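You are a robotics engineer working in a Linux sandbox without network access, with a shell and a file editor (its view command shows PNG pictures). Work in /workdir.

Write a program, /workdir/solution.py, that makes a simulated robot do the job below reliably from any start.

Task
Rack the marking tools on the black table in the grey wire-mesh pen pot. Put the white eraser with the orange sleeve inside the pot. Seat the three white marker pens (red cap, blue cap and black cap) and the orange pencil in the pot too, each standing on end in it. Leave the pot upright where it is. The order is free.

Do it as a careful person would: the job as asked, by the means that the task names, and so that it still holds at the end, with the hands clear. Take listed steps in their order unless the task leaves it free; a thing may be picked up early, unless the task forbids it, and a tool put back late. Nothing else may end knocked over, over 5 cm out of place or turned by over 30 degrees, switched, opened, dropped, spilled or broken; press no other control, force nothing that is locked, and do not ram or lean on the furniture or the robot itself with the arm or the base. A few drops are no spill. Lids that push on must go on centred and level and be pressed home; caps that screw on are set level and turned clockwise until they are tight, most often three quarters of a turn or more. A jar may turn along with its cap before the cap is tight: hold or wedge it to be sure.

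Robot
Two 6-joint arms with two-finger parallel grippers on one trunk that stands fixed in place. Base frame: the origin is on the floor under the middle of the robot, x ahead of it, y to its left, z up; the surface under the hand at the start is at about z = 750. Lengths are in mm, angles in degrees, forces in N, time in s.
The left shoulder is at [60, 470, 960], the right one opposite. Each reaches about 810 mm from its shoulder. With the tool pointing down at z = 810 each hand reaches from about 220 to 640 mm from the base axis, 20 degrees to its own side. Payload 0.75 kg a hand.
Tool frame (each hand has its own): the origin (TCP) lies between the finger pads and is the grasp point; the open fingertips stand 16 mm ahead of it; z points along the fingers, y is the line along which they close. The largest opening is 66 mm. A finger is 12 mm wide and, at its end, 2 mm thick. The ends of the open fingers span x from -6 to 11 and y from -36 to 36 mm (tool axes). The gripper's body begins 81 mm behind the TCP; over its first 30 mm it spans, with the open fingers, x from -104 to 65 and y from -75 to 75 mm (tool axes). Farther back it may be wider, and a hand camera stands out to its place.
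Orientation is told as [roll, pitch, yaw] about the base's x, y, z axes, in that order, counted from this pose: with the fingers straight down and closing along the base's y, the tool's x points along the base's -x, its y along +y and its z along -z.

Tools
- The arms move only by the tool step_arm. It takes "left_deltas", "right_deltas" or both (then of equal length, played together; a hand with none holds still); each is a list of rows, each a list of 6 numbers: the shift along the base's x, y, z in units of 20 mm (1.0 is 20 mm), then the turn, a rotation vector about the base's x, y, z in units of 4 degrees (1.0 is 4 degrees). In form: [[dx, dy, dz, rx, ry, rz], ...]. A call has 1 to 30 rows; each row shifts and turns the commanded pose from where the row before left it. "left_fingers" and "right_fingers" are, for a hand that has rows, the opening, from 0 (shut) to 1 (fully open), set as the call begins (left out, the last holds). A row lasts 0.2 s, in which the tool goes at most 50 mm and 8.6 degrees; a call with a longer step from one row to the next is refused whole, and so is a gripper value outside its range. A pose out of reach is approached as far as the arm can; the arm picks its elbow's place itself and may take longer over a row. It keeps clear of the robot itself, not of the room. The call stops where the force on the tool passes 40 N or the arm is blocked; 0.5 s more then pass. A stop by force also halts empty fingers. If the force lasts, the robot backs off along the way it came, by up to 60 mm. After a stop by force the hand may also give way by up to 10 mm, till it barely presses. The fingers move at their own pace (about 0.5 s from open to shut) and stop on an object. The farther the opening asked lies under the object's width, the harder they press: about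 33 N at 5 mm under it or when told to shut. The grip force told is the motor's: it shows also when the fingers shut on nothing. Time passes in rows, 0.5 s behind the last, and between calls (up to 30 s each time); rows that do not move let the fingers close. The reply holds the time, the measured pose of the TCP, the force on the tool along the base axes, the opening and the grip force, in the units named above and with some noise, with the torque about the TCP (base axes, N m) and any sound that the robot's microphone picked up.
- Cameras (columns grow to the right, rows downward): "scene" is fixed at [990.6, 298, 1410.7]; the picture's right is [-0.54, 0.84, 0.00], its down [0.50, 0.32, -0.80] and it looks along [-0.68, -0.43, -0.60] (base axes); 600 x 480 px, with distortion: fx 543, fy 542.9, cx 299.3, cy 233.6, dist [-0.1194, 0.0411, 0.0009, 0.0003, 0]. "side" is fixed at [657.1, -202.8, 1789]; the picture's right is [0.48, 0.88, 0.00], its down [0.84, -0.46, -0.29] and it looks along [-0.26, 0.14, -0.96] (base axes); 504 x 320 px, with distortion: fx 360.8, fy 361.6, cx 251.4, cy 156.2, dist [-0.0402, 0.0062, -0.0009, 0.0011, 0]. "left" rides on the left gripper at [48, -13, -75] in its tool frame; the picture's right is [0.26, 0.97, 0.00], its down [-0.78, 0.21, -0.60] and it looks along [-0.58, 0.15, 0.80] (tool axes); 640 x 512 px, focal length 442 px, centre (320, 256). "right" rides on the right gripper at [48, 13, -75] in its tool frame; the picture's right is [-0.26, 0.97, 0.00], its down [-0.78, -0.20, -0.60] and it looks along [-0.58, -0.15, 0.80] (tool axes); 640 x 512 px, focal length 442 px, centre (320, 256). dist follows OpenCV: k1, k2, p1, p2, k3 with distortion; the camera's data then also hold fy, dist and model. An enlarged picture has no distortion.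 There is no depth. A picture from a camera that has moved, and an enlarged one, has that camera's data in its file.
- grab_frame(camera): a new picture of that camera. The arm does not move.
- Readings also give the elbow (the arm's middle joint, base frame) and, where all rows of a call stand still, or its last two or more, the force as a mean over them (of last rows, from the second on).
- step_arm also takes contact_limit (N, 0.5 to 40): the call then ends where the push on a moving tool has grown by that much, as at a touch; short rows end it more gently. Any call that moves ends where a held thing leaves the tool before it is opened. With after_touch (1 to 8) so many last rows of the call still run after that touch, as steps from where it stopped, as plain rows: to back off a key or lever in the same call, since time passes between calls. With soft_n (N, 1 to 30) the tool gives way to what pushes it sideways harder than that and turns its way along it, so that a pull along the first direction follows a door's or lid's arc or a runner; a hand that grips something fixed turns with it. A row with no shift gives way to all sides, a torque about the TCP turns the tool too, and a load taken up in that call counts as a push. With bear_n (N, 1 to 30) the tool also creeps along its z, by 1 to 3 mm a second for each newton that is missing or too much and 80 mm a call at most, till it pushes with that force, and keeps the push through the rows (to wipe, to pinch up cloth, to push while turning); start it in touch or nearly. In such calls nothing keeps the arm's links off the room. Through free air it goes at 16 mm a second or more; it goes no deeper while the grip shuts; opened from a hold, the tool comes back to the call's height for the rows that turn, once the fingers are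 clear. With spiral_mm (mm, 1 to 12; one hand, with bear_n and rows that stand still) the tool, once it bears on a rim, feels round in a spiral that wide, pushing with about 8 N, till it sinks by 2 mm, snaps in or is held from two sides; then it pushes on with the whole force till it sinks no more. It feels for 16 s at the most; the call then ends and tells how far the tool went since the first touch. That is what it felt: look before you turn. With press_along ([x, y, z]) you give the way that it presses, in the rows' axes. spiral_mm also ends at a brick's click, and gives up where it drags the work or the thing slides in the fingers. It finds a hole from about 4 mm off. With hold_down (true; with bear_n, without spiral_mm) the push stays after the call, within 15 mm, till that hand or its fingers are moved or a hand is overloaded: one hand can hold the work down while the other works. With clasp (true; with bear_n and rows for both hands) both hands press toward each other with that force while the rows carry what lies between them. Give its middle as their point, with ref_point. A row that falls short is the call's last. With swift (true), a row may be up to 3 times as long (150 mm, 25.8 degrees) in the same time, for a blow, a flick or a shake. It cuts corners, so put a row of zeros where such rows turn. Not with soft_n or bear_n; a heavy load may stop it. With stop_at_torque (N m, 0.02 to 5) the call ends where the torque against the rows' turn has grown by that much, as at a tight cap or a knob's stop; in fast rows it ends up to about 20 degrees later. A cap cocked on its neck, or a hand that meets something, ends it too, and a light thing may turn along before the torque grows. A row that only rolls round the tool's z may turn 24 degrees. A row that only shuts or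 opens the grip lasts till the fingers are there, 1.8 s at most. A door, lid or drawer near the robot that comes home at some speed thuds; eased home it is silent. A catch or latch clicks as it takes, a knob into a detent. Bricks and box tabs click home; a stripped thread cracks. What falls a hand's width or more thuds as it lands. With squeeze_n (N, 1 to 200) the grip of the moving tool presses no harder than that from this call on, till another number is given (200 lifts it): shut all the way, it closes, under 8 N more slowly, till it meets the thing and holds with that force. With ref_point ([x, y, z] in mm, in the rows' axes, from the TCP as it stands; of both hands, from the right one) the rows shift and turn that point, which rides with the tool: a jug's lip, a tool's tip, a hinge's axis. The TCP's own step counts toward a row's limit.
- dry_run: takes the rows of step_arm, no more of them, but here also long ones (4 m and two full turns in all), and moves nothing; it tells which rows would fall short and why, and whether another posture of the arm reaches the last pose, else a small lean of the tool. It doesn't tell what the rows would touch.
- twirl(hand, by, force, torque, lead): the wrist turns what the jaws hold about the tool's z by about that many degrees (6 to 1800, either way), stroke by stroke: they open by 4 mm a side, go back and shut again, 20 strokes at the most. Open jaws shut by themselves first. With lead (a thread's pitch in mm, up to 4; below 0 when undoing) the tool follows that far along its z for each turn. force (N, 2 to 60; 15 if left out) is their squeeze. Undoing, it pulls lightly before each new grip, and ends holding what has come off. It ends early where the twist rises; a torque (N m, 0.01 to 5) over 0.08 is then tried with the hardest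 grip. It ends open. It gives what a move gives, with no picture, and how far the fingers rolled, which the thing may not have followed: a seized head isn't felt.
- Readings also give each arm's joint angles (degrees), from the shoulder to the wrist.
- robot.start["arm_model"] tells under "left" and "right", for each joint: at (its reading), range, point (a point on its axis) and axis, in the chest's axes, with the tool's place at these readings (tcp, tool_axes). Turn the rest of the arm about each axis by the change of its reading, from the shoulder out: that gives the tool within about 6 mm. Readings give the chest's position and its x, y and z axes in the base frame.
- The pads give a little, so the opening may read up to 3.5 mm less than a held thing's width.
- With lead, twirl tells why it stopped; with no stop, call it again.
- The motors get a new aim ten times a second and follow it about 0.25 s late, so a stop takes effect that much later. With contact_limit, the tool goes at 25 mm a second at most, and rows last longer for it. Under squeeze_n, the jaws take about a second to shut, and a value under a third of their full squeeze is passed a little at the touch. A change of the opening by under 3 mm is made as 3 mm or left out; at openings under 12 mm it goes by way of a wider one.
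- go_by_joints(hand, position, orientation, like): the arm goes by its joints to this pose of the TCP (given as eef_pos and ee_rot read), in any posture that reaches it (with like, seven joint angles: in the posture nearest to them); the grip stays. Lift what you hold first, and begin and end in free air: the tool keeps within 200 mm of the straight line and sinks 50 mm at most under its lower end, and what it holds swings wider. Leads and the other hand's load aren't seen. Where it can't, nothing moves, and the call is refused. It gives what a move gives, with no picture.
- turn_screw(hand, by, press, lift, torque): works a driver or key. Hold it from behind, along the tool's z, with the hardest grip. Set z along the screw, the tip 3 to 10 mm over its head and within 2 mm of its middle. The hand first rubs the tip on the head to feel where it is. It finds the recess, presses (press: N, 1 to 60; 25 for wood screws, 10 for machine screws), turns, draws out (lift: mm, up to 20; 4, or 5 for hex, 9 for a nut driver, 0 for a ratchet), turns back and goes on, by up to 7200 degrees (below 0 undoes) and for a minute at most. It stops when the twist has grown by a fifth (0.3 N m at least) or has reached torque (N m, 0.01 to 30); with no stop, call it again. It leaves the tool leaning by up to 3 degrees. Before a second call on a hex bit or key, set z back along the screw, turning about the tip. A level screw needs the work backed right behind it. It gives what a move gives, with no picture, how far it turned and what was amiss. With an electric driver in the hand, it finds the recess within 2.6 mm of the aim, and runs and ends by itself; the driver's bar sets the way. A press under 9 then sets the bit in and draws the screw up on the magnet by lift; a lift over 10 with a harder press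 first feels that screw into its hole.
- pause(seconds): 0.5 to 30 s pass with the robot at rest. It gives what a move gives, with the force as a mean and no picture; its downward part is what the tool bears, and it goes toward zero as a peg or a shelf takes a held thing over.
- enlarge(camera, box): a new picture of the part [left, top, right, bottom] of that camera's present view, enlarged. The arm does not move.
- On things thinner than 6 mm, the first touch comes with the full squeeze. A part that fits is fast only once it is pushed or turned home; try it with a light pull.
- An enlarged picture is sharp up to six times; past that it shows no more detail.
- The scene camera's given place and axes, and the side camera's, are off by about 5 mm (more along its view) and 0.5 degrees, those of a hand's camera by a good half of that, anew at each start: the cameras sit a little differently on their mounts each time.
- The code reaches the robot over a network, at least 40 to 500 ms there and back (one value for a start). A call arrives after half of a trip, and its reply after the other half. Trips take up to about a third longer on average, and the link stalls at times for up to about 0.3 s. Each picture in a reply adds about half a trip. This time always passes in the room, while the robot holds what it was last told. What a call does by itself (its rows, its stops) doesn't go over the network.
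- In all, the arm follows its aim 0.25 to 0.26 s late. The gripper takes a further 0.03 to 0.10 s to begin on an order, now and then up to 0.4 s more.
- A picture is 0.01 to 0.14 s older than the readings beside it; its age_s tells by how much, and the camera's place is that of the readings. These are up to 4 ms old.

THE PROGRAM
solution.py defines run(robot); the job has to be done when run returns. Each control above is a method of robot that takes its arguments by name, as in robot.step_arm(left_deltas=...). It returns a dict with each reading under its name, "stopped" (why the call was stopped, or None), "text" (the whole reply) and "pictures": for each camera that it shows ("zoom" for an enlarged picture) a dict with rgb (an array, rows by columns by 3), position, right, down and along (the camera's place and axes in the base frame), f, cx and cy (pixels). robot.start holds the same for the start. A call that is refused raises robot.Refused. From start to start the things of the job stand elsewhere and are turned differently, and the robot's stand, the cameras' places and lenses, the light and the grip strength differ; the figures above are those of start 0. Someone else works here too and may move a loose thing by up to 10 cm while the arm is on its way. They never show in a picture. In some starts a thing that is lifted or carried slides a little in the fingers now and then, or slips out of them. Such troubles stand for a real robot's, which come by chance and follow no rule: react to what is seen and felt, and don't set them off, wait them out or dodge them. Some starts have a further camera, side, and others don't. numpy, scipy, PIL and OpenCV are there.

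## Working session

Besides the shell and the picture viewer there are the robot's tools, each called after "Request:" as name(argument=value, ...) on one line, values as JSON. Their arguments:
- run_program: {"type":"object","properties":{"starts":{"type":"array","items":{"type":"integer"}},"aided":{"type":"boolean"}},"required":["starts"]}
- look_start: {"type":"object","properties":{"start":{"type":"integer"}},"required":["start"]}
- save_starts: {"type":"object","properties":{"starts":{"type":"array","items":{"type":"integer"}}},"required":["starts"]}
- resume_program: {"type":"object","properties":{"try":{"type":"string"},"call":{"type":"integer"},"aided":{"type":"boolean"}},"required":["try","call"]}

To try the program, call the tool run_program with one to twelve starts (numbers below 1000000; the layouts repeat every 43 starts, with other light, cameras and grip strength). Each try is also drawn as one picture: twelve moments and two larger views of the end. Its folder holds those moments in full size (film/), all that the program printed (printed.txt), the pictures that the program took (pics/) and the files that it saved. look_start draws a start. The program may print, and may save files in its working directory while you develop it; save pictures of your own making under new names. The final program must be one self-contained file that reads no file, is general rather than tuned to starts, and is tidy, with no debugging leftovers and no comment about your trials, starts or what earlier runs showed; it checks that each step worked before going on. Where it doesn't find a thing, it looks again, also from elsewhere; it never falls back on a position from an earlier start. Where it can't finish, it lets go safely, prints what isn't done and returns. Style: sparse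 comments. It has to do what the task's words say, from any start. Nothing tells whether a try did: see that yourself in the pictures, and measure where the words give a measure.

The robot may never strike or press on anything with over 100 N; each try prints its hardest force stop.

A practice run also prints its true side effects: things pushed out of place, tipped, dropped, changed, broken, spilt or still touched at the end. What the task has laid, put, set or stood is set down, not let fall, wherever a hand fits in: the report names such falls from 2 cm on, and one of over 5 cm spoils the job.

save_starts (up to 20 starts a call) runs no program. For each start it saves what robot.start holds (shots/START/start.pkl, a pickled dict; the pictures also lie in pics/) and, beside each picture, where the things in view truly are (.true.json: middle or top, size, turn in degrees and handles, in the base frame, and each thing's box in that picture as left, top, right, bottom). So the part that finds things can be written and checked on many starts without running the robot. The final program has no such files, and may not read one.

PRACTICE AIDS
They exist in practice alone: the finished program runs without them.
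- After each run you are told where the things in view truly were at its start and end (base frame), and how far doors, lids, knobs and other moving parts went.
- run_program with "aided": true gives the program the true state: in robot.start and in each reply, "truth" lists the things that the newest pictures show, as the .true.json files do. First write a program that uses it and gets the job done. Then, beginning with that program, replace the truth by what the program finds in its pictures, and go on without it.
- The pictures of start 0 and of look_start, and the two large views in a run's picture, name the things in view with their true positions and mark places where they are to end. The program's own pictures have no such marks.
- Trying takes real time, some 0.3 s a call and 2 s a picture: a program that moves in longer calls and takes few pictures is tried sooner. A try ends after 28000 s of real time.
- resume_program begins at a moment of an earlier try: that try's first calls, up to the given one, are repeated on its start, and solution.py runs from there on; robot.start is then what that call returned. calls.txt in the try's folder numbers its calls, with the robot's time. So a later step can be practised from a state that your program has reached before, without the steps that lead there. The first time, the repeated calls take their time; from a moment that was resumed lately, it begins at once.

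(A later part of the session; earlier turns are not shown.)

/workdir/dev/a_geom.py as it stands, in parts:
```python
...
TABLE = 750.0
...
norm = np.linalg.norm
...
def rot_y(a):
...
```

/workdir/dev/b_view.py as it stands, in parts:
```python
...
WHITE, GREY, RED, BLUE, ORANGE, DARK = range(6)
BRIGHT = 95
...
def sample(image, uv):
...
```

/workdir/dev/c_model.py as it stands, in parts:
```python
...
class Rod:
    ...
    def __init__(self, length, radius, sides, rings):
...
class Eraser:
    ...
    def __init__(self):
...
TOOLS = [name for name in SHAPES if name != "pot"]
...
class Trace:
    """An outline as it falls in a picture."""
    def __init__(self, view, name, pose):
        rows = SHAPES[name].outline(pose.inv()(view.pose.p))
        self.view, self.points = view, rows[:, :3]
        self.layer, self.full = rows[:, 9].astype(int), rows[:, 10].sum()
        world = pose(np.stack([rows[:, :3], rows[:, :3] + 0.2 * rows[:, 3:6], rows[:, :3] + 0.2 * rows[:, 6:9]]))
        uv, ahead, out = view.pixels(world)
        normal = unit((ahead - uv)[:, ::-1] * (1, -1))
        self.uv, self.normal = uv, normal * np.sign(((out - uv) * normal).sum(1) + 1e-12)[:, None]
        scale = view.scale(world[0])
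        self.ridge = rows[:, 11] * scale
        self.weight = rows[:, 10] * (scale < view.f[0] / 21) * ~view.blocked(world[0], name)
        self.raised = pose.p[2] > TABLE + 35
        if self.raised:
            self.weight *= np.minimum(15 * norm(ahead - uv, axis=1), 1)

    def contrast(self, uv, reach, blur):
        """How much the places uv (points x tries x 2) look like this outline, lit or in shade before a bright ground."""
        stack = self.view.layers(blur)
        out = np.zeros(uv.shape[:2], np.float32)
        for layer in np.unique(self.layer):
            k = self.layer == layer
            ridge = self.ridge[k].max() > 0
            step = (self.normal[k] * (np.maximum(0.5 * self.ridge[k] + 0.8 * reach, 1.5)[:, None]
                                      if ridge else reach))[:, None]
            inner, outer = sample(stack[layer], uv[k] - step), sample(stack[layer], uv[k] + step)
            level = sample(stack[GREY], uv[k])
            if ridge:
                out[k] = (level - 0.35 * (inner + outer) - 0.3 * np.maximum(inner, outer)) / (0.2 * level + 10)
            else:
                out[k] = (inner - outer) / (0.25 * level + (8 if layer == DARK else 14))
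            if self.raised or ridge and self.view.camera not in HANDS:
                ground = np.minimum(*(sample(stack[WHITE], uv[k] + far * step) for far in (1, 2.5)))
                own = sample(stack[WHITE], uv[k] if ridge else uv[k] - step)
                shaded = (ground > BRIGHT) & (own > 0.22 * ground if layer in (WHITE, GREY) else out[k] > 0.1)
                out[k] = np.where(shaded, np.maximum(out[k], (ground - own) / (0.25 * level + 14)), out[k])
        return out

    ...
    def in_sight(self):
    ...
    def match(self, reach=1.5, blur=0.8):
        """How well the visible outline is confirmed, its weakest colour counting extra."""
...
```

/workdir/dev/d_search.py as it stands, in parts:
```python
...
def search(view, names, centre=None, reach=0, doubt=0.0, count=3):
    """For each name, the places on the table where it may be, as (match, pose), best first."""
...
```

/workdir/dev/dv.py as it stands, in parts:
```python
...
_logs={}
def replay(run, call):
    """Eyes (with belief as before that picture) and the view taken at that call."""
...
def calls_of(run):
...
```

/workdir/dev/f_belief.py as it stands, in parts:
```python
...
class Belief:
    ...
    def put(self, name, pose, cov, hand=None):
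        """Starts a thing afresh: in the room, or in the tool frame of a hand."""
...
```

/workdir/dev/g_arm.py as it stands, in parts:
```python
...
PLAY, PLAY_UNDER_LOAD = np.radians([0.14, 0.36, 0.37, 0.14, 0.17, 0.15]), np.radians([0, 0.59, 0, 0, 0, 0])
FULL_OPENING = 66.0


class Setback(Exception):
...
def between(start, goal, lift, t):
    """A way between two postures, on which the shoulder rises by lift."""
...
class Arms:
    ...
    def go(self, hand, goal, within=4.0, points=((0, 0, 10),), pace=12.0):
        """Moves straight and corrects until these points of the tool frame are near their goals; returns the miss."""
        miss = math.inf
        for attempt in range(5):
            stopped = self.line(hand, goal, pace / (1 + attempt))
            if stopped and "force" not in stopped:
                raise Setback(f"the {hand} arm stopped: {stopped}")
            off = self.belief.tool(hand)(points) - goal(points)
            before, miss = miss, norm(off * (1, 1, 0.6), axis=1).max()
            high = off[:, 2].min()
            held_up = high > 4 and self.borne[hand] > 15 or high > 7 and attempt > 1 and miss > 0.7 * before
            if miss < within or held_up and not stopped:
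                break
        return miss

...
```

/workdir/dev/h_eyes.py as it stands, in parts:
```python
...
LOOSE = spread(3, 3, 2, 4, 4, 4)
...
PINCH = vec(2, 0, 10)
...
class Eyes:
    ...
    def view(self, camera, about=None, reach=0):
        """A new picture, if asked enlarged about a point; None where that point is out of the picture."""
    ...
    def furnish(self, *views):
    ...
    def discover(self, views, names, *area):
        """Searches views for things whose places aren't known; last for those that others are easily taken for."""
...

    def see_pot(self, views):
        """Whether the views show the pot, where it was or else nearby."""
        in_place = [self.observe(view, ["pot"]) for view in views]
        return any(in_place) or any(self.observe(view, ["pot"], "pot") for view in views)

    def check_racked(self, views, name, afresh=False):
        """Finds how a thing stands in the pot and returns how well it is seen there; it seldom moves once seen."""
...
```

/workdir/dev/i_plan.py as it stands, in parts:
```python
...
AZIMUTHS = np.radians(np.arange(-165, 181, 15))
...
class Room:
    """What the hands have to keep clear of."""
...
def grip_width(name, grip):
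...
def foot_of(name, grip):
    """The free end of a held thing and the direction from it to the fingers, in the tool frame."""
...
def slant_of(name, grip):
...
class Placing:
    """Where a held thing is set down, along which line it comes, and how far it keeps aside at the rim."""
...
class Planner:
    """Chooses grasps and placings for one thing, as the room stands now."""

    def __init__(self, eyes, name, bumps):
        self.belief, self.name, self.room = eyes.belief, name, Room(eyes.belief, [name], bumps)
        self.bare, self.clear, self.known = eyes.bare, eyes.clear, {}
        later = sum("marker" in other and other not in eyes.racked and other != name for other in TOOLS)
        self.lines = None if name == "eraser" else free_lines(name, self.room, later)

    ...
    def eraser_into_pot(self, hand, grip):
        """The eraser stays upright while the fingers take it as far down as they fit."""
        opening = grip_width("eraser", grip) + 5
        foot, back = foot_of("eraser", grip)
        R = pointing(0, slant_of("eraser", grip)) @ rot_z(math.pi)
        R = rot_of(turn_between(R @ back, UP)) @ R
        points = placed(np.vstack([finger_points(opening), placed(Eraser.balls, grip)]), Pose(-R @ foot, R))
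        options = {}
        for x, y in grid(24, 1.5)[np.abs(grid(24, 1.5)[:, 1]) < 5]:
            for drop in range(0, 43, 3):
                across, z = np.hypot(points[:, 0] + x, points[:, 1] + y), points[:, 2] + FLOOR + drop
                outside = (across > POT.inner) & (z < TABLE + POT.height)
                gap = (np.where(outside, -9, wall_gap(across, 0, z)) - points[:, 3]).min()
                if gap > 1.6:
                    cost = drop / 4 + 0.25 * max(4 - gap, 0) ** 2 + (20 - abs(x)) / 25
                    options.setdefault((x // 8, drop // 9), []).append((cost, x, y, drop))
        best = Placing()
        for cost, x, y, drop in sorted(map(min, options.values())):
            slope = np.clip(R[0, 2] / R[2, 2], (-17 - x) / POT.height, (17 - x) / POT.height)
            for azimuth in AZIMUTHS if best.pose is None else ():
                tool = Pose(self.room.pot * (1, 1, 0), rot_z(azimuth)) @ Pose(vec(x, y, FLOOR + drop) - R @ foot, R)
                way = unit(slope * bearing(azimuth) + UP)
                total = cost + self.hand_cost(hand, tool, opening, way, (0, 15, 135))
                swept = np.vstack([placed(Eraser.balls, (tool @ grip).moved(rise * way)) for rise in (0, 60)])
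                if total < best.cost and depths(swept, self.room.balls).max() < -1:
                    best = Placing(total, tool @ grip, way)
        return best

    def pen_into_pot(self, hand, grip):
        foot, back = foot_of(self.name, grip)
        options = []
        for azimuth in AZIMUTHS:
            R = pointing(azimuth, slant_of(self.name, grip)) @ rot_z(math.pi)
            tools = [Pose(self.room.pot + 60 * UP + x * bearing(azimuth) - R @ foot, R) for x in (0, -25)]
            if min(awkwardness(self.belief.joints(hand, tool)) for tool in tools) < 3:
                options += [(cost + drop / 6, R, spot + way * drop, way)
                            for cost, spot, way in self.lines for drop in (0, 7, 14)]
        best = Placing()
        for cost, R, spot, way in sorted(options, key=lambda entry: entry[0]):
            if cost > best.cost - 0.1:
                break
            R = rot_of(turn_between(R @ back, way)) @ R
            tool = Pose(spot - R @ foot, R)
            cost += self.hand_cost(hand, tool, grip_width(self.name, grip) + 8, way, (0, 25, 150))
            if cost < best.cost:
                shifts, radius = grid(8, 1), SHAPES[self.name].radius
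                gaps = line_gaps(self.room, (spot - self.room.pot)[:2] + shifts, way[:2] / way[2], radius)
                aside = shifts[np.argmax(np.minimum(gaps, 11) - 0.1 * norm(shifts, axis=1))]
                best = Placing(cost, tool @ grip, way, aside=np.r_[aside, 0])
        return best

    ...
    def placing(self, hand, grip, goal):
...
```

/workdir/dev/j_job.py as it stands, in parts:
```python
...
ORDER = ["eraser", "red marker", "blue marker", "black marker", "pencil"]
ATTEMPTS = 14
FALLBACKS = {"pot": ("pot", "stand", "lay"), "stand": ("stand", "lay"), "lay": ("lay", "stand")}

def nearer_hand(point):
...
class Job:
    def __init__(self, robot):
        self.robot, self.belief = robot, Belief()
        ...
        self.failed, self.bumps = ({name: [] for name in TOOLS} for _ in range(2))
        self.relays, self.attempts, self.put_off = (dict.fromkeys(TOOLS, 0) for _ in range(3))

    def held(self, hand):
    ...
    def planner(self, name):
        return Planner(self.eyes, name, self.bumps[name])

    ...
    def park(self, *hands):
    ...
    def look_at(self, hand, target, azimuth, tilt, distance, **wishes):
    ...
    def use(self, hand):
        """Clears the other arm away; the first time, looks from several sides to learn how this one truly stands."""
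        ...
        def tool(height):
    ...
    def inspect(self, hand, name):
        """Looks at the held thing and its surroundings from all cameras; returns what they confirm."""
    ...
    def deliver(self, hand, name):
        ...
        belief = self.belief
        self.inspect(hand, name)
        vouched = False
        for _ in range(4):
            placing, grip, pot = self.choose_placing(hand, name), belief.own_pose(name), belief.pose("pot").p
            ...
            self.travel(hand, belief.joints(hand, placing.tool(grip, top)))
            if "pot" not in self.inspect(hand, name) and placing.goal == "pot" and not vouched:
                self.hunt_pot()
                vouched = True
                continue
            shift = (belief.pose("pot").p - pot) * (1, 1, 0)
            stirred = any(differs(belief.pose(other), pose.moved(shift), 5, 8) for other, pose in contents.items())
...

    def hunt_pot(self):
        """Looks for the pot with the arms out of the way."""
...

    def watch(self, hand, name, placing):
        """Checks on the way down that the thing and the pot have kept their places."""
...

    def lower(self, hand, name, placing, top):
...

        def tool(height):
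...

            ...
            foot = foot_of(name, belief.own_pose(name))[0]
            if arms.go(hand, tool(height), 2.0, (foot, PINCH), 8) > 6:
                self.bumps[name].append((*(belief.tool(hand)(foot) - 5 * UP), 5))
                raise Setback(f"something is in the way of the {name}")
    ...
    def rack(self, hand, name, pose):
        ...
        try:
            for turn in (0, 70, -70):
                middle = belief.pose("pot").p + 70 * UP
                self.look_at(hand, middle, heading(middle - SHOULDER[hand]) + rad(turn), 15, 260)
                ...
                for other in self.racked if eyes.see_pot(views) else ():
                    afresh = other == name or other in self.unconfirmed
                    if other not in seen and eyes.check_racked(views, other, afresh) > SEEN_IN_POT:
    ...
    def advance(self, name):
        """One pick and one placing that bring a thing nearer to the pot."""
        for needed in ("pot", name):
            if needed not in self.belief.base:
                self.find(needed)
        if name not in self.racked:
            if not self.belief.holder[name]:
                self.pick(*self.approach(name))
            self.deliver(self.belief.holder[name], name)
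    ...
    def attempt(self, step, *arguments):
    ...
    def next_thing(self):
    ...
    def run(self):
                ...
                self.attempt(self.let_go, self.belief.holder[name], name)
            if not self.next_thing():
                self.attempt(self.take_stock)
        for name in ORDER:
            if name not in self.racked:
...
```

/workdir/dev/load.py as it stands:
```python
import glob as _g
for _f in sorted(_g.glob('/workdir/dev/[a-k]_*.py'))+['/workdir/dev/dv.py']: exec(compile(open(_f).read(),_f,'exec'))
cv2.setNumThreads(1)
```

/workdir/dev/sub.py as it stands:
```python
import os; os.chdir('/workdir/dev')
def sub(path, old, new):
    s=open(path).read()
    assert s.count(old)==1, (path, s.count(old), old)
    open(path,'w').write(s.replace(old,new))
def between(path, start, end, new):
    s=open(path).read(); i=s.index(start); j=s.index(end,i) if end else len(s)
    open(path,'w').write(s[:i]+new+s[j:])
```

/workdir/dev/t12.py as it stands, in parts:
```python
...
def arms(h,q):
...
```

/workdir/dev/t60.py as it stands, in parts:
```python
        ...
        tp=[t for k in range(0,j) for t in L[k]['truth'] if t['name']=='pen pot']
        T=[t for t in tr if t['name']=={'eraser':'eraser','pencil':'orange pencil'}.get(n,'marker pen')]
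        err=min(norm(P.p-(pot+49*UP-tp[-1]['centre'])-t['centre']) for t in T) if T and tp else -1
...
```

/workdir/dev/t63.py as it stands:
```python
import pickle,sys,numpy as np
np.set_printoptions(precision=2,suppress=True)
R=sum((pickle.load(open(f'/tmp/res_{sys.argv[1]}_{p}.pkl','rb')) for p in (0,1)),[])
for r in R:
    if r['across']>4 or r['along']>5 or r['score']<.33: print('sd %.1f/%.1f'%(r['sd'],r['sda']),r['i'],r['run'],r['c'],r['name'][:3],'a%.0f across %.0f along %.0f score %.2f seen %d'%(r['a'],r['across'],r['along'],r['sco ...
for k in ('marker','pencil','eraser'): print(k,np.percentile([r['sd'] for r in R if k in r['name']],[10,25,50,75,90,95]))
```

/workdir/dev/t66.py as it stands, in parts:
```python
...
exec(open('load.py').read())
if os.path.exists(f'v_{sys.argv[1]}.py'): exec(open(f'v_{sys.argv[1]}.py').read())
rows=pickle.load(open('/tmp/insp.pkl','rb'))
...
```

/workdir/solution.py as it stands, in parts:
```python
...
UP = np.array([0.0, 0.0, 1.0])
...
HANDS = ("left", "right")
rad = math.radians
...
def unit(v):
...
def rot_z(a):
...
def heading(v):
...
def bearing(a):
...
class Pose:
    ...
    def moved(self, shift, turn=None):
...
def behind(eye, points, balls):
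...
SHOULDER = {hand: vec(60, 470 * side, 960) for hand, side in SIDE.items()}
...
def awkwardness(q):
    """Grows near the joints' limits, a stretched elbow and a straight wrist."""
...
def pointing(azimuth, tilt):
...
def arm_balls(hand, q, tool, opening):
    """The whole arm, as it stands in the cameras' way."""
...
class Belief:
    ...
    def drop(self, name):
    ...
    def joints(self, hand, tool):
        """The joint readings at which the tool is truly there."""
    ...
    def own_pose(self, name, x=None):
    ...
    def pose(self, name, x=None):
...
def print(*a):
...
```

```bash
cd /workdir/dev && python3 - <<'EOF'
from sub import *
sub('c_model.py','''"""How much the places uv (points x tries x 2) look like this outline, lit or in shade before a bright ground."""''','''"""How much the places uv (points x tries x 2) look like this outline, even shaded before a bright ground."""''')
sub('g_arm.py','held_up = high > 4 and self.borne[hand] > 15 or','held_up = high > 3 and self.borne[hand] > BEARING or')
sub('g_arm.py','FULL_OPENING = 66.0\n','FULL_OPENING = 66.0\nBEARING = 11.5\n')
sub('h_eyes.py','''    def see_pot(self, views):''','''    def foot_doubt(self, name):
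        """How far off the free end of a held thing may be, in the direction in which it can swing."""
        grip, k = self.belief.own_pose(name), self.belief.slot[name]
        foot, back = foot_of(name, grip)
        swing = np.cross(back, (0, 1, 0))
        lever = np.r_[swing, np.cross(foot - grip.p, swing)]
        return math.sqrt(lever @ self.belief.P[np.ix_(k, k)] @ lever)

    def see_pot(self, views):''')
sub('i_plan.py','''    def __init__(self, eyes, name, bumps):
        self.belief, self.name, self.room = eyes.belief, name, Room(eyes.belief, [name], bumps)
        self.bare, self.clear, self.known = eyes.bare, eyes.clear, {}
''','''    def __init__(self, eyes, name, bumps, wary):
        self.belief, self.name, self.room = eyes.belief, name, Room(eyes.belief, [name], bumps)
        self.bare, self.clear, self.known = eyes.bare, eyes.clear, {}
        self.cameras = [view.told.p for view in eyes.fixed.values()]
        self.wish_to_see = 6 if wary else 1.5 if name == "pencil" else 0.5
''')
between('i_plan.py','''    def pen_into_pot(self, hand, grip):''','''        best = Placing()
        for cost, R, spot, way in sorted''','''    def obscurity(self, hand, tool, grip):
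        """How badly the fixed cameras would show a held pen swinging in the fingers."""
        q, (foot, back) = self.belief.joints(hand, tool), foot_of(self.name, grip)
        if q is None:
            return 1.0
        points = tool(foot + np.linspace(0, 70, 6)[:, None] * back)
        arm = arm_balls(hand, q, tool, grip_width(self.name, grip))
        shown = max(np.mean(~behind(eye, points, arm)) * abs(unit(eye - points[0]) @ tool.R[:, 1])
                    for eye in self.cameras)
        return max(1 - shown / 0.35, 0)

    def pen_into_pot(self, hand, grip):
        foot, back = foot_of(self.name, grip)
        turns = []
        for azimuth in AZIMUTHS:
            R = pointing(azimuth, slant_of(self.name, grip)) @ rot_z(math.pi)
            tools = [Pose(self.room.pot + 60 * UP + x * bearing(azimuth) - R @ foot, R) for x in (0, -25)]
            if min(awkwardness(self.belief.joints(hand, tool)) for tool in tools) < 3:
                turns.append((self.wish_to_see * self.obscurity(hand, tools[0].moved(90 * UP), grip), R))
        least = min((unseen for unseen, _ in turns), default=0)
        options = [(cost + drop / 6 + unseen - least, R, spot + way * drop, way)
                   for unseen, R in turns for cost, spot, way in self.lines for drop in (0, 7, 14)]
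''')
sub('j_job.py','''        self.relays, self.attempts, self.put_off = (dict.fromkeys(TOOLS, 0) for _ in range(3))
''','''        self.relays, self.attempts, self.put_off, self.doubts = (dict.fromkeys(TOOLS, 0) for _ in range(4))
        self.pot_missed = 0
''')
sub('j_job.py','return Planner(self.eyes, name, self.bumps[name])','return Planner(self.eyes, name, self.bumps[name], self.doubts[name] > 0)')
sub('j_job.py','''            if "pot" not in self.inspect(hand, name) and placing.goal == "pot" and not vouched:
                self.hunt_pot()
                vouched = True
                continue
''','''            seen = self.inspect(hand, name)
            if placing.goal == "pot" and "pot" not in seen and not vouched:
                self.hunt_pot(name)
                vouched = True
                continue
            if placing.goal == "pot" and self.in_doubt(name, name in seen):
                continue
''')
sub('j_job.py','''        vouched = False
        for _ in range(4):''','''        vouched = False
        for _ in range(5):''')
between('j_job.py','''    def hunt_pot(self):''','''    def watch(self''','''    def in_doubt(self, name, seen):
        """Whether the grip is too unsure for the pot; a better view is then sought, and failing that a new grip."""
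        before = self.doubts[name]
        if before > 2 or seen and (before or self.eyes.foot_doubt(name) < 2.2):
            return False
        self.doubts[name] += 1
        if before == 1:
            self.goal[name] = "lay"
        return True

    def hunt_pot(self, held):
        """Looks for the pot with the arms out of the way; if that fails twice, the held thing is to be laid down."""
        self.park(*HANDS)
        views = [self.eyes.view(camera) for camera in self.eyes.fixed]
        if not self.eyes.see_pot(views):
            self.eyes.discover(views, ["pot"])
            self.pot_missed += 1
            if self.pot_missed > 1:
                self.goal[held] = "lay"
            raise Setback("the pot isn't where it was")

    def looks_into_pot(self, hand):
        """Looks down from one side after another, and yields the views of each look that shows the pot."""
        for turn in (0, 70, -70):
            middle = self.belief.pose("pot").p + 70 * UP
            self.look_at(hand, middle, heading(middle - SHOULDER[hand]) + rad(turn), 15, 260)
            views = self.eyes.views(middle, 100, hand)
            if self.eyes.see_pot(views):
                self.pot_missed = 0
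                yield views

''')
between('j_job.py','''            for turn in (0, 70, -70):
                middle = belief.pose("pot").p + 70 * UP''','''                    afresh = other == name''','''            for views in self.looks_into_pot(hand):
                for other in self.racked:
''')
sub('j_job.py','''            if arms.go(hand, tool(height), 2.0, (foot, PINCH), 8) > 6:
''','''            if arms.go(hand, tool(height), 2.0, (foot, PINCH), 8) > (2 if arms.borne[hand] > BEARING else 5):
''')
sub('j_job.py','''        """One pick and one placing that bring a thing nearer to the pot."""
''','''        """One pick and one placing that bring a thing nearer to the pot."""
        if self.pot_missed > 1 and "pot" in self.belief.base and not any(self.belief.holder.values()):
            hand = nearer_hand(self.belief.pose("pot").p)
            self.use(hand)
            if not any(self.looks_into_pot(hand)):
                self.belief.drop("pot")
''')
sub('j_job.py','''            if not self.next_thing():
                self.attempt(self.take_stock)
''','''            if not self.next_thing() and "pot" in self.belief.base:
                self.attempt(self.take_stock)
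        if "pot" not in self.belief.base:
            print("Not done: the pot can't be found standing upright, so nothing is known to be racked in it.")
            return
''')
EOF
sed -n '/def rack/,/def recover/p' j_job.py; grep -n "Planner(" t*.py x*.py | head; ./build.sh final; awk 'length>120{print FILENAME": "FNR": "length}' ../solution.py
```

```text
    def rack(self, hand, name, pose):
        """Looks into the pot, notes how everything in it stands, and counts this thing as racked if it is there."""
        belief, eyes, seen = self.belief, self.eyes, set()
        belief.put(name, pose, LOOSE)
        self.racked.append(name)
        try:
            for views in self.looks_into_pot(hand):
                for other in self.racked:
                    afresh = other == name or other in self.unconfirmed
                    if other not in seen and eyes.check_racked(views, other, afresh) > SEEN_IN_POT:
                        seen.add(other)
                self.unconfirmed -= seen
                if name in seen:
                    break
        finally:
            if name not in seen:
                belief.drop(self.racked.pop())

    def recover(self):
t21.py:12:            t0=time.time(); pl=Planner(E,n,[])
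t37.py:10:    pl=Planner(E,name,[]); t0=time.time(); h,g=pl.grasp([],0)
t38.py:10:    pl=Planner(E,name,[]); t0=time.time(); h,g=pl.grasp([],0)
t39.py:6:pl=Planner(E,'eraser',[]); P=B.pose('eraser'); print(P.p,pl.room.pot)
2316 ../solution.py
```

```bash
cd /workdir/dev && python3 - <<'EOF'
from sub import *
sub('j_job.py','''            if arms.go(hand, tool(height), 2.0, (foot, PINCH), 8) > (2 if arms.borne[hand] > BEARING else 5):
''','''            miss = arms.go(hand, tool(height), 2.0, (foot, PINCH), 8)
            if miss > 5 or miss > 2 and arms.borne[hand] > BEARING:
''')
sub('j_job.py','''"lay": ("lay", "stand")}''','''"lay": ("lay", "stand"),
             "regrip": ("lay", "pot")}''')
sub('j_job.py','''        if before == 1:
            self.goal[name] = "lay"''','''        if before == 1:
            self.goal[name] = "regrip"''')
EOF
echo "exec(open('old/v23/c_model.py').read())" > v_old.py
cat > t68.py <<'EOF'
# t68.py variant : looks into the pot replayed, errors against truth
exec(open('load.py').read())
if os.path.exists(f'v_{sys.argv[1]}.py'): exec(open(f'v_{sys.argv[1]}.py').read())
res=[]
for f in sorted(glob.glob('/workdir/runs/02[678]_start*/log.pkl')):
    run=f.split('/')[-2]; cs=dict(calls_of(run)); L=_logs[run]; had=0
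    for i,e in enumerate(L[:-2]):
        if e['camera'] in HANDS and len(e['racked'])>had and L[i+1]['camera']=='scene':
            had=len(e['racked']); c=e['pic'][0]; E,v=replay(run,c); vs=[v]
            for k in (1,2):
                if cs.get(c+k) in ('scene','side'): vs.append(replay(run,c+k)[1])
                else: break
            ok=E.see_pot(vs); B=E.belief; tr=[t for w in vs for t in w.truth]; tp=[t for t in tr if t['name']=='pen pot']
            if not tp: continue
            off=B.pose('pot').p+49*UP-tp[0]['centre']; E.furnish(*vs)
            res.append(('pot',run,c,ok,[Trace(w,'pot',B.pose('pot')).match() for w in vs],off))
            for n in E.racked:
                s=E.check_racked(vs,n,n==E.racked[-1])
                T=[t for t in tr if t['name']=={'eraser':'eraser','pencil':'orange pencil'}.get(n,'marker pen')]
                if T: res.append((n,run,c,n==E.racked[-1],s,min(norm(B.pose(n).p-off-t['centre']) for t in T)))
    _logs.clear()
pickle.dump(res,open(f'/tmp/rk_{sys.argv[1]}.pkl','wb'))
P=[r for r in res if r[0]=='pot']; print(sys.argv[1],'pot',len(P),sum(r[3] for r in P),np.percentile([r[4][0] for r in P],[5,50]).round(2).tolist(),np.percentile([r[4][1] for r in P],[5,50]).round(2).tolist())
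for k in ('marker','pencil','eraser'):
    for new in (True,False):
        S=[r for r in res if k in r[0] and r[3]==new]
        if S: print(sys.argv[1],k,new,len(S),'score',np.percentile([r[4] for r in S],[2,10,50]).round(2).tolist(),'err',np.percentile([r[5] for r in S],[50,90]),'>5:',sum(r[5]>5 for r in S))
EOF
time (python3 t68.py old > /tmp/o1 & python3 t68.py new > /tmp/o2; wait); cat /tmp/o1 /tmp/o2
```

```text
old pot 180 180 [0.39, 0.54] [0.3, 0.54]
old marker True 108 score [0.41, 0.47, 0.57] err [1.8 2.5] >5: 0
old marker False 216 score [0.4, 0.47, 0.58] err [1.8 2.7] >5: 3
old pencil True 36 score [0.27, 0.36, 0.49] err [1.5 4.1] >5: 2
old eraser True 36 score [0.33, 0.38, 0.45] err [1.  1.6] >5: 1
old eraser False 144 score [0.13, 0.22, 0.39] err [1.1 5.6] >5: 16
new pot 180 180 [0.39, 0.54] [0.36, 0.55]
new marker True 108 score [0.44, 0.49, 0.61] err [1.8 2.5] >5: 0
new marker False 216 score [0.45, 0.5, 0.6] err [1.8 2.7] >5: 3
new pencil True 36 score [0.37, 0.43, 0.56] err [1.4 3.3] >5: 2
new eraser True 36 score [0.34, 0.37, 0.46] err [0.9 1.9] >5: 1
new eraser False 144 score [0.13, 0.23, 0.41] err [1.1 5.5] >5: 15
real	7m12.365s
user	13m52.696s
sys	0m0.609s
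```

```bash
cd /workdir/dev && cat > t69.py <<'EOF'
# t69.py variant : scores of things that are NOT in the pot; false pots at the starts
exec(open('load.py').read())
if os.path.exists(f'v_{sys.argv[1]}.py'): exec(open(f'v_{sys.argv[1]}.py').read())
true,false=[],[]
for f in sorted(glob.glob('/workdir/runs/02[5-9]_start*/log.pkl')):
    run=f.split('/')[-2]; cs=calls_of(run); L=_logs[run]; pot=[e for e in L if 'pot' in e['belief']['base']][0]
    for c,cam in [x for x in cs[:2] if x[1] in ('scene','side')]:
        E,v=replay(run,c); o=search(v,['pot'],count=4)['pot']; p=pot['belief']['base']['pot'][1]
        true.append(max([m for m,P in o if norm(P.p-p)<25],default=0)); false.append(max([m for m,P in o if norm(P.p-p)>25],default=0))
    _logs.clear()
print(sys.argv[1],len(true),'true',np.sort(true)[:6].round(2).tolist(),'false',np.sort(false)[-6:].round(2).tolist(),'margin',np.sort(np.subtract(true,false))[:5].round(2).tolist())
res=[]
for f in sorted(glob.glob('/workdir/runs/02[69]_start*/log.pkl')):
    run=f.split('/')[-2]; cs=dict(calls_of(run)); L=_logs[run]; had=0
    for i,e in enumerate(L[:-2]):
        if e['camera'] in HANDS and len(e['racked'])>had and L[i+1]['camera']=='scene':
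            had=len(e['racked']); c=e['pic'][0]
            if had not in (2,3,4): continue
            E,v=replay(run,c); vs=[v,replay(run,c+1)[1]]; E.see_pot(vs); B=E.belief
            for n in E.racked: E.check_racked(vs,n)
            n=[n for n in ORDER if n not in E.racked][0]
            B.put(n,Pose(B.pose('pot').p+(0,0,70),rot_y(math.pi/2)),LOOSE); E.racked.append(n)
            res.append((n,E.check_racked(vs,n,True)))
    _logs.clear()
for n in ORDER: print(sys.argv[1],n,np.sort([s for k,s in res if k==n]).round(2).tolist())
EOF
time (python3 t69.py old > /tmp/o1 & python3 t69.py new > /tmp/o2; wait); cat /tmp/o1 /tmp/o2
```

```text
old 85 true [0.0, 0.0, 0.0, 0.05, 0.12, 0.16] false [0.19, 0.19, 0.21, 0.23, 0.29, 0.35] margin [-0.29, -0.23, -0.19, -0.06, -0.04]
old eraser []
old red marker []
old blue marker [0.03, 0.05, 0.05, 0.06, 0.06, 0.07, 0.07, 0.07, 0.08, 0.08, 0.1, 0.1, 0.1, 0.1, 0.12, 0.12, 0.12, 0.13, 0.14, 0.14, 0.17, 0.17, 0.17, 0.17]
old black marker [0.11, 0.14, 0.16, 0.19, 0.19, 0.19, 0.19, 0.2, 0.22, 0.22, 0.23, 0.24, 0.25, 0.26, 0.26, 0.27, 0.27, 0.28, 0.29, 0.32, 0.35, 0.35, 0.4]
old pencil [0.13, 0.17, 0.17, 0.19, 0.19, 0.2, 0.2, 0.2, 0.22, 0.22, 0.22, 0.23, 0.23, 0.25, 0.25, 0.25, 0.25, 0.26, 0.26, 0.27, 0.33, 0.35, 0.35]
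new 85 true [0.0, 0.0, 0.0, 0.05, 0.13, 0.16] false [0.23, 0.24, 0.24, 0.27, 0.3, 0.36] margin [-0.3, -0.23, -0.19, -0.08, -0.05]
new eraser []
new red marker []
new blue marker [0.08, 0.09, 0.1, 0.1, 0.11, 0.11, 0.11, 0.11, 0.12, 0.12, 0.12, 0.13, 0.13, 0.14, 0.14, 0.15, 0.16, 0.16, 0.16, 0.16, 0.18, 0.18, 0.18, 0.19]
new black marker [0.14, 0.16, 0.17, 0.21, 0.22, 0.23, 0.25, 0.25, 0.25, 0.26, 0.27, 0.27, 0.29, 0.29, 0.3, 0.31, 0.32, 0.34, 0.34, 0.37, 0.38, 0.38, 0.41]
new pencil [0.18, 0.19, 0.23, 0.23, 0.24, 0.26, 0.26, 0.28, 0.29, 0.29, 0.33, 0.33, 0.33, 0.33, 0.36, 0.37, 0.4, 0.4, 0.41, 0.42, 0.43, 0.47, 0.53]
real	2m41.957s
user	5m8.707s
sys	0m3.875s
```

```bash
cd /workdir/dev && cat > t70.py <<'EOF'
# t70.py variant : scores for the pencil / black marker when absent and when present
exec(open('load.py').read())
src=open('c_model.py').read()
V={'new':src,'t3':src.replace('out[k] > 0.1','out[k] > 0.35'),'wonly':src.replace('out[k] > 0.1','False'),
   'now':src.replace('self.weight *= np.minimum(15 * norm(ahead - uv, axis=1), 1)','pass'),
   'rim':src.replace('self.raised = pose.p[2] > TABLE + 35','self.raised = pose.p[2] > TABLE + 120')}
for variant in sys.argv[1:]:
  exec(V[variant]); res=[]
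  for f in sorted(glob.glob('/workdir/runs/02[69]_start*/log.pkl')):
    run=f.split('/')[-2]; cs=dict(calls_of(run)); L=_logs[run]; had=0
    for i,e in enumerate(L[:-2]):
        if e['camera'] in HANDS and len(e['racked'])>had and L[i+1]['camera']=='scene':
            had=len(e['racked']); c=e['pic'][0]
            if had not in (4,5) or 'pencil' in e['racked'][:-1]: continue
            E,v=replay(run,c); vs=[v,replay(run,c+1)[1]]; E.see_pot(vs); B=E.belief
            for n in E.racked[:4]: E.check_racked(vs,n)
            n='pencil'
            if had==4: B.put(n,Pose(B.pose('pot').p+(0,0,70),rot_y(math.pi/2)),LOOSE); E.racked.append(n)
            s=E.check_racked(vs,n,True); res.append((had,s,[Trace(w,n,B.pose(n)).match() for w in vs],[Trace(w,n,B.pose(n)).in_sight() for w in vs]))
    _logs.clear()
  for h in (4,5): print(variant,'absent ' if h==4 else 'present',np.sort([r[1] for r in res if r[0]==h]).round(2).tolist(),flush=True)
  if variant=='new':
    for r in sorted(res,key=lambda r:(r[0],-r[1]))[:8]: print(np.round(r[1],2),np.round(r[2],2).tolist(),np.round(r[3],2).tolist())
EOF
time (python3 t70.py new t3 > /tmp/o1 & python3 t70.py wonly now > /tmp/o2; wait); cat /tmp/o1 /tmp/o2
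```

```text
new absent  [0.18, 0.19, 0.23, 0.23, 0.24, 0.26, 0.26, 0.28, 0.29, 0.29, 0.33, 0.33, 0.33, 0.33, 0.36, 0.37, 0.4, 0.4, 0.41, 0.42, 0.43, 0.47, 0.53]
new present [0.33, 0.43, 0.47, 0.47, 0.5, 0.54, 0.54, 0.55, 0.56, 0.56, 0.58, 0.59, 0.59, 0.6, 0.62, 0.66, 0.66, 0.68, 0.68, 0.73, 0.73, 0.75, 0.81]
0.53 [0.09, 0.6] [0.07, 0.4]
0.47 [0.0, 0.47] [0.0, 0.45]
0.43 [0.27, 0.46] [0.11, 0.69]
0.42 [0.01, 0.55] [0.16, 0.52]
0.41 [0.56, 0.26] [0.64, 0.64]
0.4 [0.58, 0.09] [0.38, 0.21]
0.4 [0.54, -0.03] [0.38, 0.13]
0.37 [0.59, 0.13] [0.41, 0.38]
t3 absent  [0.19, 0.19, 0.19, 0.22, 0.22, 0.22, 0.23, 0.23, 0.25, 0.25, 0.26, 0.26, 0.26, 0.27, 0.27, 0.28, 0.31, 0.34, 0.35, 0.36, 0.38, 0.41, 0.46]
t3 present [0.42, 0.43, 0.45, 0.47, 0.48, 0.52, 0.53, 0.54, 0.54, 0.57, 0.57, 0.59, 0.6, 0.6, 0.6, 0.61, 0.65, 0.66, 0.68, 0.72, 0.74, 0.74, 0.79]
wonly absent  [0.16, 0.16, 0.19, 0.2, 0.22, 0.23, 0.23, 0.24, 0.25, 0.25, 0.25, 0.25, 0.26, 0.26, 0.26, 0.27, 0.27, 0.31, 0.31, 0.31, 0.32, 0.32, 0.34]
wonly present [0.38, 0.4, 0.43, 0.44, 0.44, 0.45, 0.5, 0.5, 0.51, 0.54, 0.56, 0.56, 0.57, 0.58, 0.6, 0.62, 0.62, 0.64, 0.66, 0.69, 0.73, 0.73, 0.78]
now absent  [0.18, 0.19, 0.23, 0.23, 0.24, 0.26, 0.26, 0.28, 0.29, 0.29, 0.33, 0.33, 0.33, 0.33, 0.36, 0.37, 0.4, 0.41, 0.43, 0.44, 0.46, 0.48, 0.62]
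now present [0.43, 0.47, 0.47, 0.5, 0.51, 0.54, 0.54, 0.55, 0.56, 0.56, 0.58, 0.59, 0.59, 0.6, 0.62, 0.66, 0.66, 0.68, 0.68, 0.73, 0.73, 0.75, 0.81]
real	4m14.935s
user	8m23.471s
sys	0m0.918s
```

```bash
cd /workdir/dev && grep -n "shaded" -B25 -A15 c_model.py | sed -n 1,120p
```

```text
136-def ends(name, pose):
137-    """The lower and the upper end of a thing."""
138-    half = pose.R[:, 0] * math.copysign(SHAPES[name].length / 2, pose.R[2, 0])
139-    return pose.p - half, pose.p + half
140-
141-
142-class Trace:
143-    """An outline as it falls in a picture."""
144-
145-    def __init__(self, view, name, pose):
146-        rows = SHAPES[name].outline(pose.inv()(view.pose.p))
147-        self.view, self.points = view, rows[:, :3]
148-        self.layer, self.full = rows[:, 9].astype(int), rows[:, 10].sum()
149-        world = pose(np.stack([rows[:, :3], rows[:, :3] + 0.2 * rows[:, 3:6], rows[:, :3] + 0.2 * rows[:, 6:9]]))
150-        uv, ahead, out = view.pixels(world)
151-        normal = unit((ahead - uv)[:, ::-1] * (1, -1))
152-        self.uv, self.normal = uv, normal * np.sign(((out - uv) * normal).sum(1) + 1e-12)[:, None]
153-        scale = view.scale(world[0])
154-        self.ridge = rows[:, 11] * scale
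155-        self.weight = rows[:, 10] * (scale < view.f[0] / 21) * ~view.blocked(world[0], name)
156-        self.raised = pose.p[2] > TABLE + 35
157-        if self.raised:
158-            self.weight *= np.minimum(15 * norm(ahead - uv, axis=1), 1)
159-
160-    def contrast(self, uv, reach, blur):
161:        """How much the places uv (points x tries x 2) look like this outline, even shaded before a bright ground."""
162-        stack = self.view.layers(blur)
163-        out = np.zeros(uv.shape[:2], np.float32)
164-        for layer in np.unique(self.layer):
165-            k = self.layer == layer
166-            ridge = self.ridge[k].max() > 0
167-            step = (self.normal[k] * (np.maximum(0.5 * self.ridge[k] + 0.8 * reach, 1.5)[:, None]
168-                                      if ridge else reach))[:, None]
169-            inner, outer = sample(stack[layer], uv[k] - step), sample(stack[layer], uv[k] + step)
170-            level = sample(stack[GREY], uv[k])
171-            if ridge:
172-                out[k] = (level - 0.35 * (inner + outer) - 0.3 * np.maximum(inner, outer)) / (0.2 * level + 10)
173-            else:
174-                out[k] = (inner - outer) / (0.25 * level + (8 if layer == DARK else 14))
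175-            if self.raised or ridge and self.view.camera not in HANDS:
176-                ground = np.minimum(*(sample(stack[WHITE], uv[k] + far * step) for far in (1, 2.5)))
177-                own = sample(stack[WHITE], uv[k] if ridge else uv[k] - step)
178:                shaded = (ground > BRIGHT) & (own > 0.22 * ground if layer in (WHITE, GREY) else out[k] > 0.1)
179:                out[k] = np.where(shaded, np.maximum(out[k], (ground - own) / (0.25 * level + 14)), out[k])
180-        return out
181-
182-    def votes(self, reach=1.5, blur=0.8):
183-        """For each point, how far the picture confirms it and how much it counts."""
184-        inner, outer = (sample(self.view.layers(blur)[WHITE], self.uv + way * reach * self.normal) for way in (-1, 1))
185-        white_on_white = (self.layer == WHITE) & (outer > BRIGHT) & (inner > 0.45 * outer) & (inner < 1.3 * outer)
186-        votes = np.tanh(self.contrast(self.uv[:, None], reach, blur))[:, 0]
187-        return votes, self.view.shows(self.uv) * self.weight * ~white_on_white
188-
189-    def in_sight(self):
190-        return (self.view.shows(self.uv) * self.weight).sum() / self.full
191-
192-    def match(self, reach=1.5, blur=0.8):
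193-        """How well the visible outline is confirmed, its weakest colour counting extra."""
194-        votes, seen = self.votes(reach, blur)
```

```bash
cd /workdir/dev && cat t61.py | head -80; cat sub.py; cat build.sh; wc -l [a-k]_*.py
```

```text
# t61.py variant part : recovery of artificial slides
exec(open('load.py').read())
variant,part=sys.argv[1],int(sys.argv[2])
if os.path.exists(f'v_{variant}.py'): exec(open(f'v_{variant}.py').read())
rows=pickle.load(open('/tmp/insp.pkl','rb'))
rows=[r for r in rows if r['over'] and r['run']!='029_start887459' and r['err']<3.5 and (r['err']>=0 or r['run']>'029')]
if not os.path.exists('/tmp/paper.pkl'):
    out=[]
    for r in rows:
        E,v=replay(r['run'],r['calls'][1]); B=E.belief; B.put(r['name'],Pose(*r['ref']),HELD,B.holder[r['name']]); t=Trace(v,r['name'],B.pose(r['name']))
        out.append(np.mean((sample(v.layers(.8)[WHITE],t.uv+5*t.normal)>BRIGHT)[t.weight>0]) if t.weight.any() else 0)
        _logs.clear()
    pickle.dump(out,open('/tmp/paper.pkl','wb')); print(len(out),np.percentile(out,[25,50,75,90])); sys.exit()
paper=pickle.load(open('/tmp/paper.pkl','rb')); res=[]
pick=[i for i,r in enumerate(rows) if paper[i]>.35 or i%3==0]
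for i in pick[part::2]:
    r=rows[i]; rng=np.random.default_rng(i); n=r['name']; ref=Pose(*r['ref'])
    E,v=replay(r['run'],r['calls'][0]); vs=[v]+[replay(r['run'],c)[1] for c in r['calls'][1:]]; B=E.belief; h=B.holder[n]
    a=rad(rng.uniform(3,18))*rng.choice([-1,1]) if i%4 else 0; s=rng.uniform(-6,6) if i%4 else 0
    B.put(n,Pose(PINCH,rot_y(a))@Pose(-PINCH)@ref@Pose((s,0,0)),HELD/9,h)
    seen=E.check_grip(vs,n); g=B.own_pose(n); E.furnish(*vs)
    e=foot_of(n,g)[0]-foot_of(n,ref)[0]; back=foot_of(n,ref)[1]
    k=B.slot[n]; rr=foot_of(n,g)[0]-g.p; J=np.c_[np.eye(3),np.cross(np.eye(3),rr).T]; C=J@B.P[np.ix_(k,k)]@J.T; d=np.cross(back,(0,1,0))
    res.append(dict(sd=math.sqrt(d@C@d),sda=math.sqrt(back@C@back),i=i,run=r['run'],c=r['calls'][0],name=n,paper=paper[i],a=math.degrees(a),across=norm(e-back*(e@back)),along=abs(e@back),score=agreement(vs,n,B.pose(n)),seen=n in seen,pot='pot' in seen,
        potm=[Trace(w,'pot',B.pose('pot')).match() for w in vs],m=[Trace(w,n,B.pose(n)).match() for w in vs],sight=[Trace(w,n,B.pose(n)).in_sight() for w in vs]))
    if len(_logs)>3: _logs.clear()
pickle.dump(res,open(f'/tmp/res_{variant}_{part}.pkl','wb'))
import os; os.chdir('/workdir/dev')
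def sub(path, old, new):
    s=open(path).read()
    assert s.count(old)==1, (path, s.count(old), old)
    open(path,'w').write(s.replace(old,new))
def between(path, start, end, new):
    s=open(path).read(); i=s.index(start); j=s.index(end,i) if end else len(s)
    open(path,'w').write(s[:i]+new+s[j:])
#!/bin/bash
cd /workdir/dev; cat [a-k]_*.py > ../solution.py
if [ "$1" != final ]; then cat z_debug.py "$@" >> ../solution.py; fi
python3 -m py_compile ../solution.py && wc -l ../solution.py
   101 a_geom.py
    86 b_view.py
   272 c_model.py
   266 d_search.py
    82 e_kin.py
   135 f_belief.py
   144 g_arm.py
   372 h_eyes.py
   409 i_plan.py
   451 j_job.py
  2318 total
```

```bash
cd /workdir/dev && python3 - <<'EOF'
from sub import *
between('c_model.py', "            if self.raised or ridge and self.view.camera not in HANDS:", "        return out\n\n    def votes",
"""            if layer in (WHITE, GREY) and (self.raised or ridge and self.view.camera not in HANDS):
                ground = np.minimum(*(sample(stack[WHITE], uv[k] + far * step) for far in (1, 2.5)))
                own = sample(stack[WHITE], uv[k] if ridge else uv[k] - step)
                shaded = (ground > BRIGHT) & (own > 0.22 * ground)
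                out[k] = np.where(shaded, np.maximum(out[k], (ground - own) / (0.25 * level + 14)), out[k])
""")
EOF
./build.sh; (python3 t61.py w2 0 & python3 t61.py w2 1; wait); python3 t62.py w2; python3 t63.py w2; python3 t65.py w2 029_start887459 184 193 206 219 228 234 238 244 252
```

```text
2423 ../solution.py
w2     paper marker n= 26 across>4:  0 >8:  0 along>5:  0 med 0.1 score good p5/50 0.32/0.52 bad [] pot unseen 0 potm 0.54
w2     paper pencil n= 14 across>4:  2 >8:  2 along>5:  0 med 0.8 score good p5/50 0.53/0.68 bad [0.08 0.63] pot unseen 1 potm 0.63
w2     paper eraser n= 12 across>4:  0 >8:  0 along>5:  0 med 0.1 score good p5/50 0.40/0.61 bad [] pot unseen 0 potm 0.46
w2     plain marker n=103 across>4:  2 >8:  2 along>5:  0 med 0.1 score good p5/50 0.38/0.58 bad [-0.04  0.  ] pot unseen 2 potm 0.54
w2     plain pencil n= 39 across>4:  2 >8:  2 along>5:  0 med 0.1 score good p5/50 0.46/0.75 bad [0.56 0.64] pot unseen 0 potm 0.61
w2     plain eraser n= 16 across>4:  0 >8:  0 along>5:  0 med 0.0 score good p5/50 0.54/0.63 bad [] pot unseen 0 potm 0.43
sd 5.5/3.1 69 023_start228257 834 blu a12 across 26 along 1 score -0.04 seen 0 [-0.05  0.01] [0.52 0.06]
sd 4.1/2.3 117 023_start910596 302 pen a-16 across 23 along 1 score 0.56 seen 1 [0.12 0.68] [0.16 0.98]
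sd 0.7/1.3 155 025_start228257 232 blu a8 across 0 along 0 score 0.30 seen 1 [0.31 0.11] [0.56 0.04]
sd 3.1/1.8 405 028_start831932 271 pen a-16 across 16 along 0 score 0.64 seen 1 [0.03 0.76] [0.11 1.  ]
sd 2.5/1.4 17 023_start168357 329 pen a-16 across 19 along 3 score 0.63 seen 1 [0.04 0.79] [0.16 0.89]
sd 5.6/3.0 48 023_start228257 672 blu a0 across 0 along 0 score 0.26 seen 0 [0.26 0.  ] [0.58 0.  ]
sd 5.5/3.1 78 023_start259550 135 red a-9 across 20 along 1 score 0.00 seen 0 [0. 0.] [0.52 0.  ]
sd 5.6/3.0 153 025_start228257 162 red a17 across 0 along 0 score 0.29 seen 0 [0.2  0.53] [0.86 0.25]
sd 0.9/1.4 287 027_start121651 193 blu a16 across 0 along 0 score 0.31 seen 1 [0.18 0.44] [0.58 0.54]
sd 5.4/3.0 441 028_start986307 257 pen a-6 across 12 along 1 score 0.08 seen 0 [0.16 0.03] [0.11 0.23]
marker [0.57 0.61 0.72 0.88 1.3  2.14]
pencil [0.95 1.06 1.2  1.96 2.8  4.62]
eraser [0.52 0.57 0.64 0.71 0.84 0.85]
184 slant 50 -> 49 foot [-90.5  -0.3  89.1] score 0.45 [0.47, 0.45, 0.27] pot [0.43, 0.46, 0.0] {'pot', 'blue marker'}
193 slant 49 -> 45 foot [-84.3  -0.1  95.8] score 0.42 [0.44, 0.42, 0.23] pot [0.55, 0.48, 0.0] {'pot', 'blue marker'}
206 slant 48 -> 45 foot [-84.7  -0.2  95.6] score 0.42 [0.41, 0.44, 0.23] pot [0.56, 0.47, 0.0] {'pot', 'blue marker'}
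219 slant 46 -> 36 foot [-72.2   0.2 108.9] score 0.26 [0.0, 0.45, 0.11] pot [0.57, 0.52, -0.0] {'pot', 'blue marker'}
228 slant 46 -> 37 foot [-72.4   0.3 109.1] score 0.31 [0.07, 0.51, 0.14] pot [0.51, 0.45, 0.0] {'pot', 'blue marker'}
234 slant 27 -> 36 foot [-72.3   0.2 108.9] score 0.29 [0.06, 0.45, 0.11] pot [0.52, 0.52, -0.0] {'pot', 'blue marker'}
238 slant 26 -> 36 foot [-72.8   0.3 108.8] score 0.34 [-0.01, 0.56, 0.0] pot [0.5, 0.41, 0.12] {'pot', 'blue marker', 'pencil'}
244 slant 26 -> 35 foot [-69.7   0.9 115. ] score 0.35 [0.11, 0.55, 0.18] pot [0.72, 0.55, 0.58] {'pot', 'blue marker'}
252 slant 26 -> 40 foot [-79.    0.6 104.7] score 0.40 [0.19, 0.6, 0.31] pot [0.74, 0.5, 0.62] {'pot', 'blue marker'}
```

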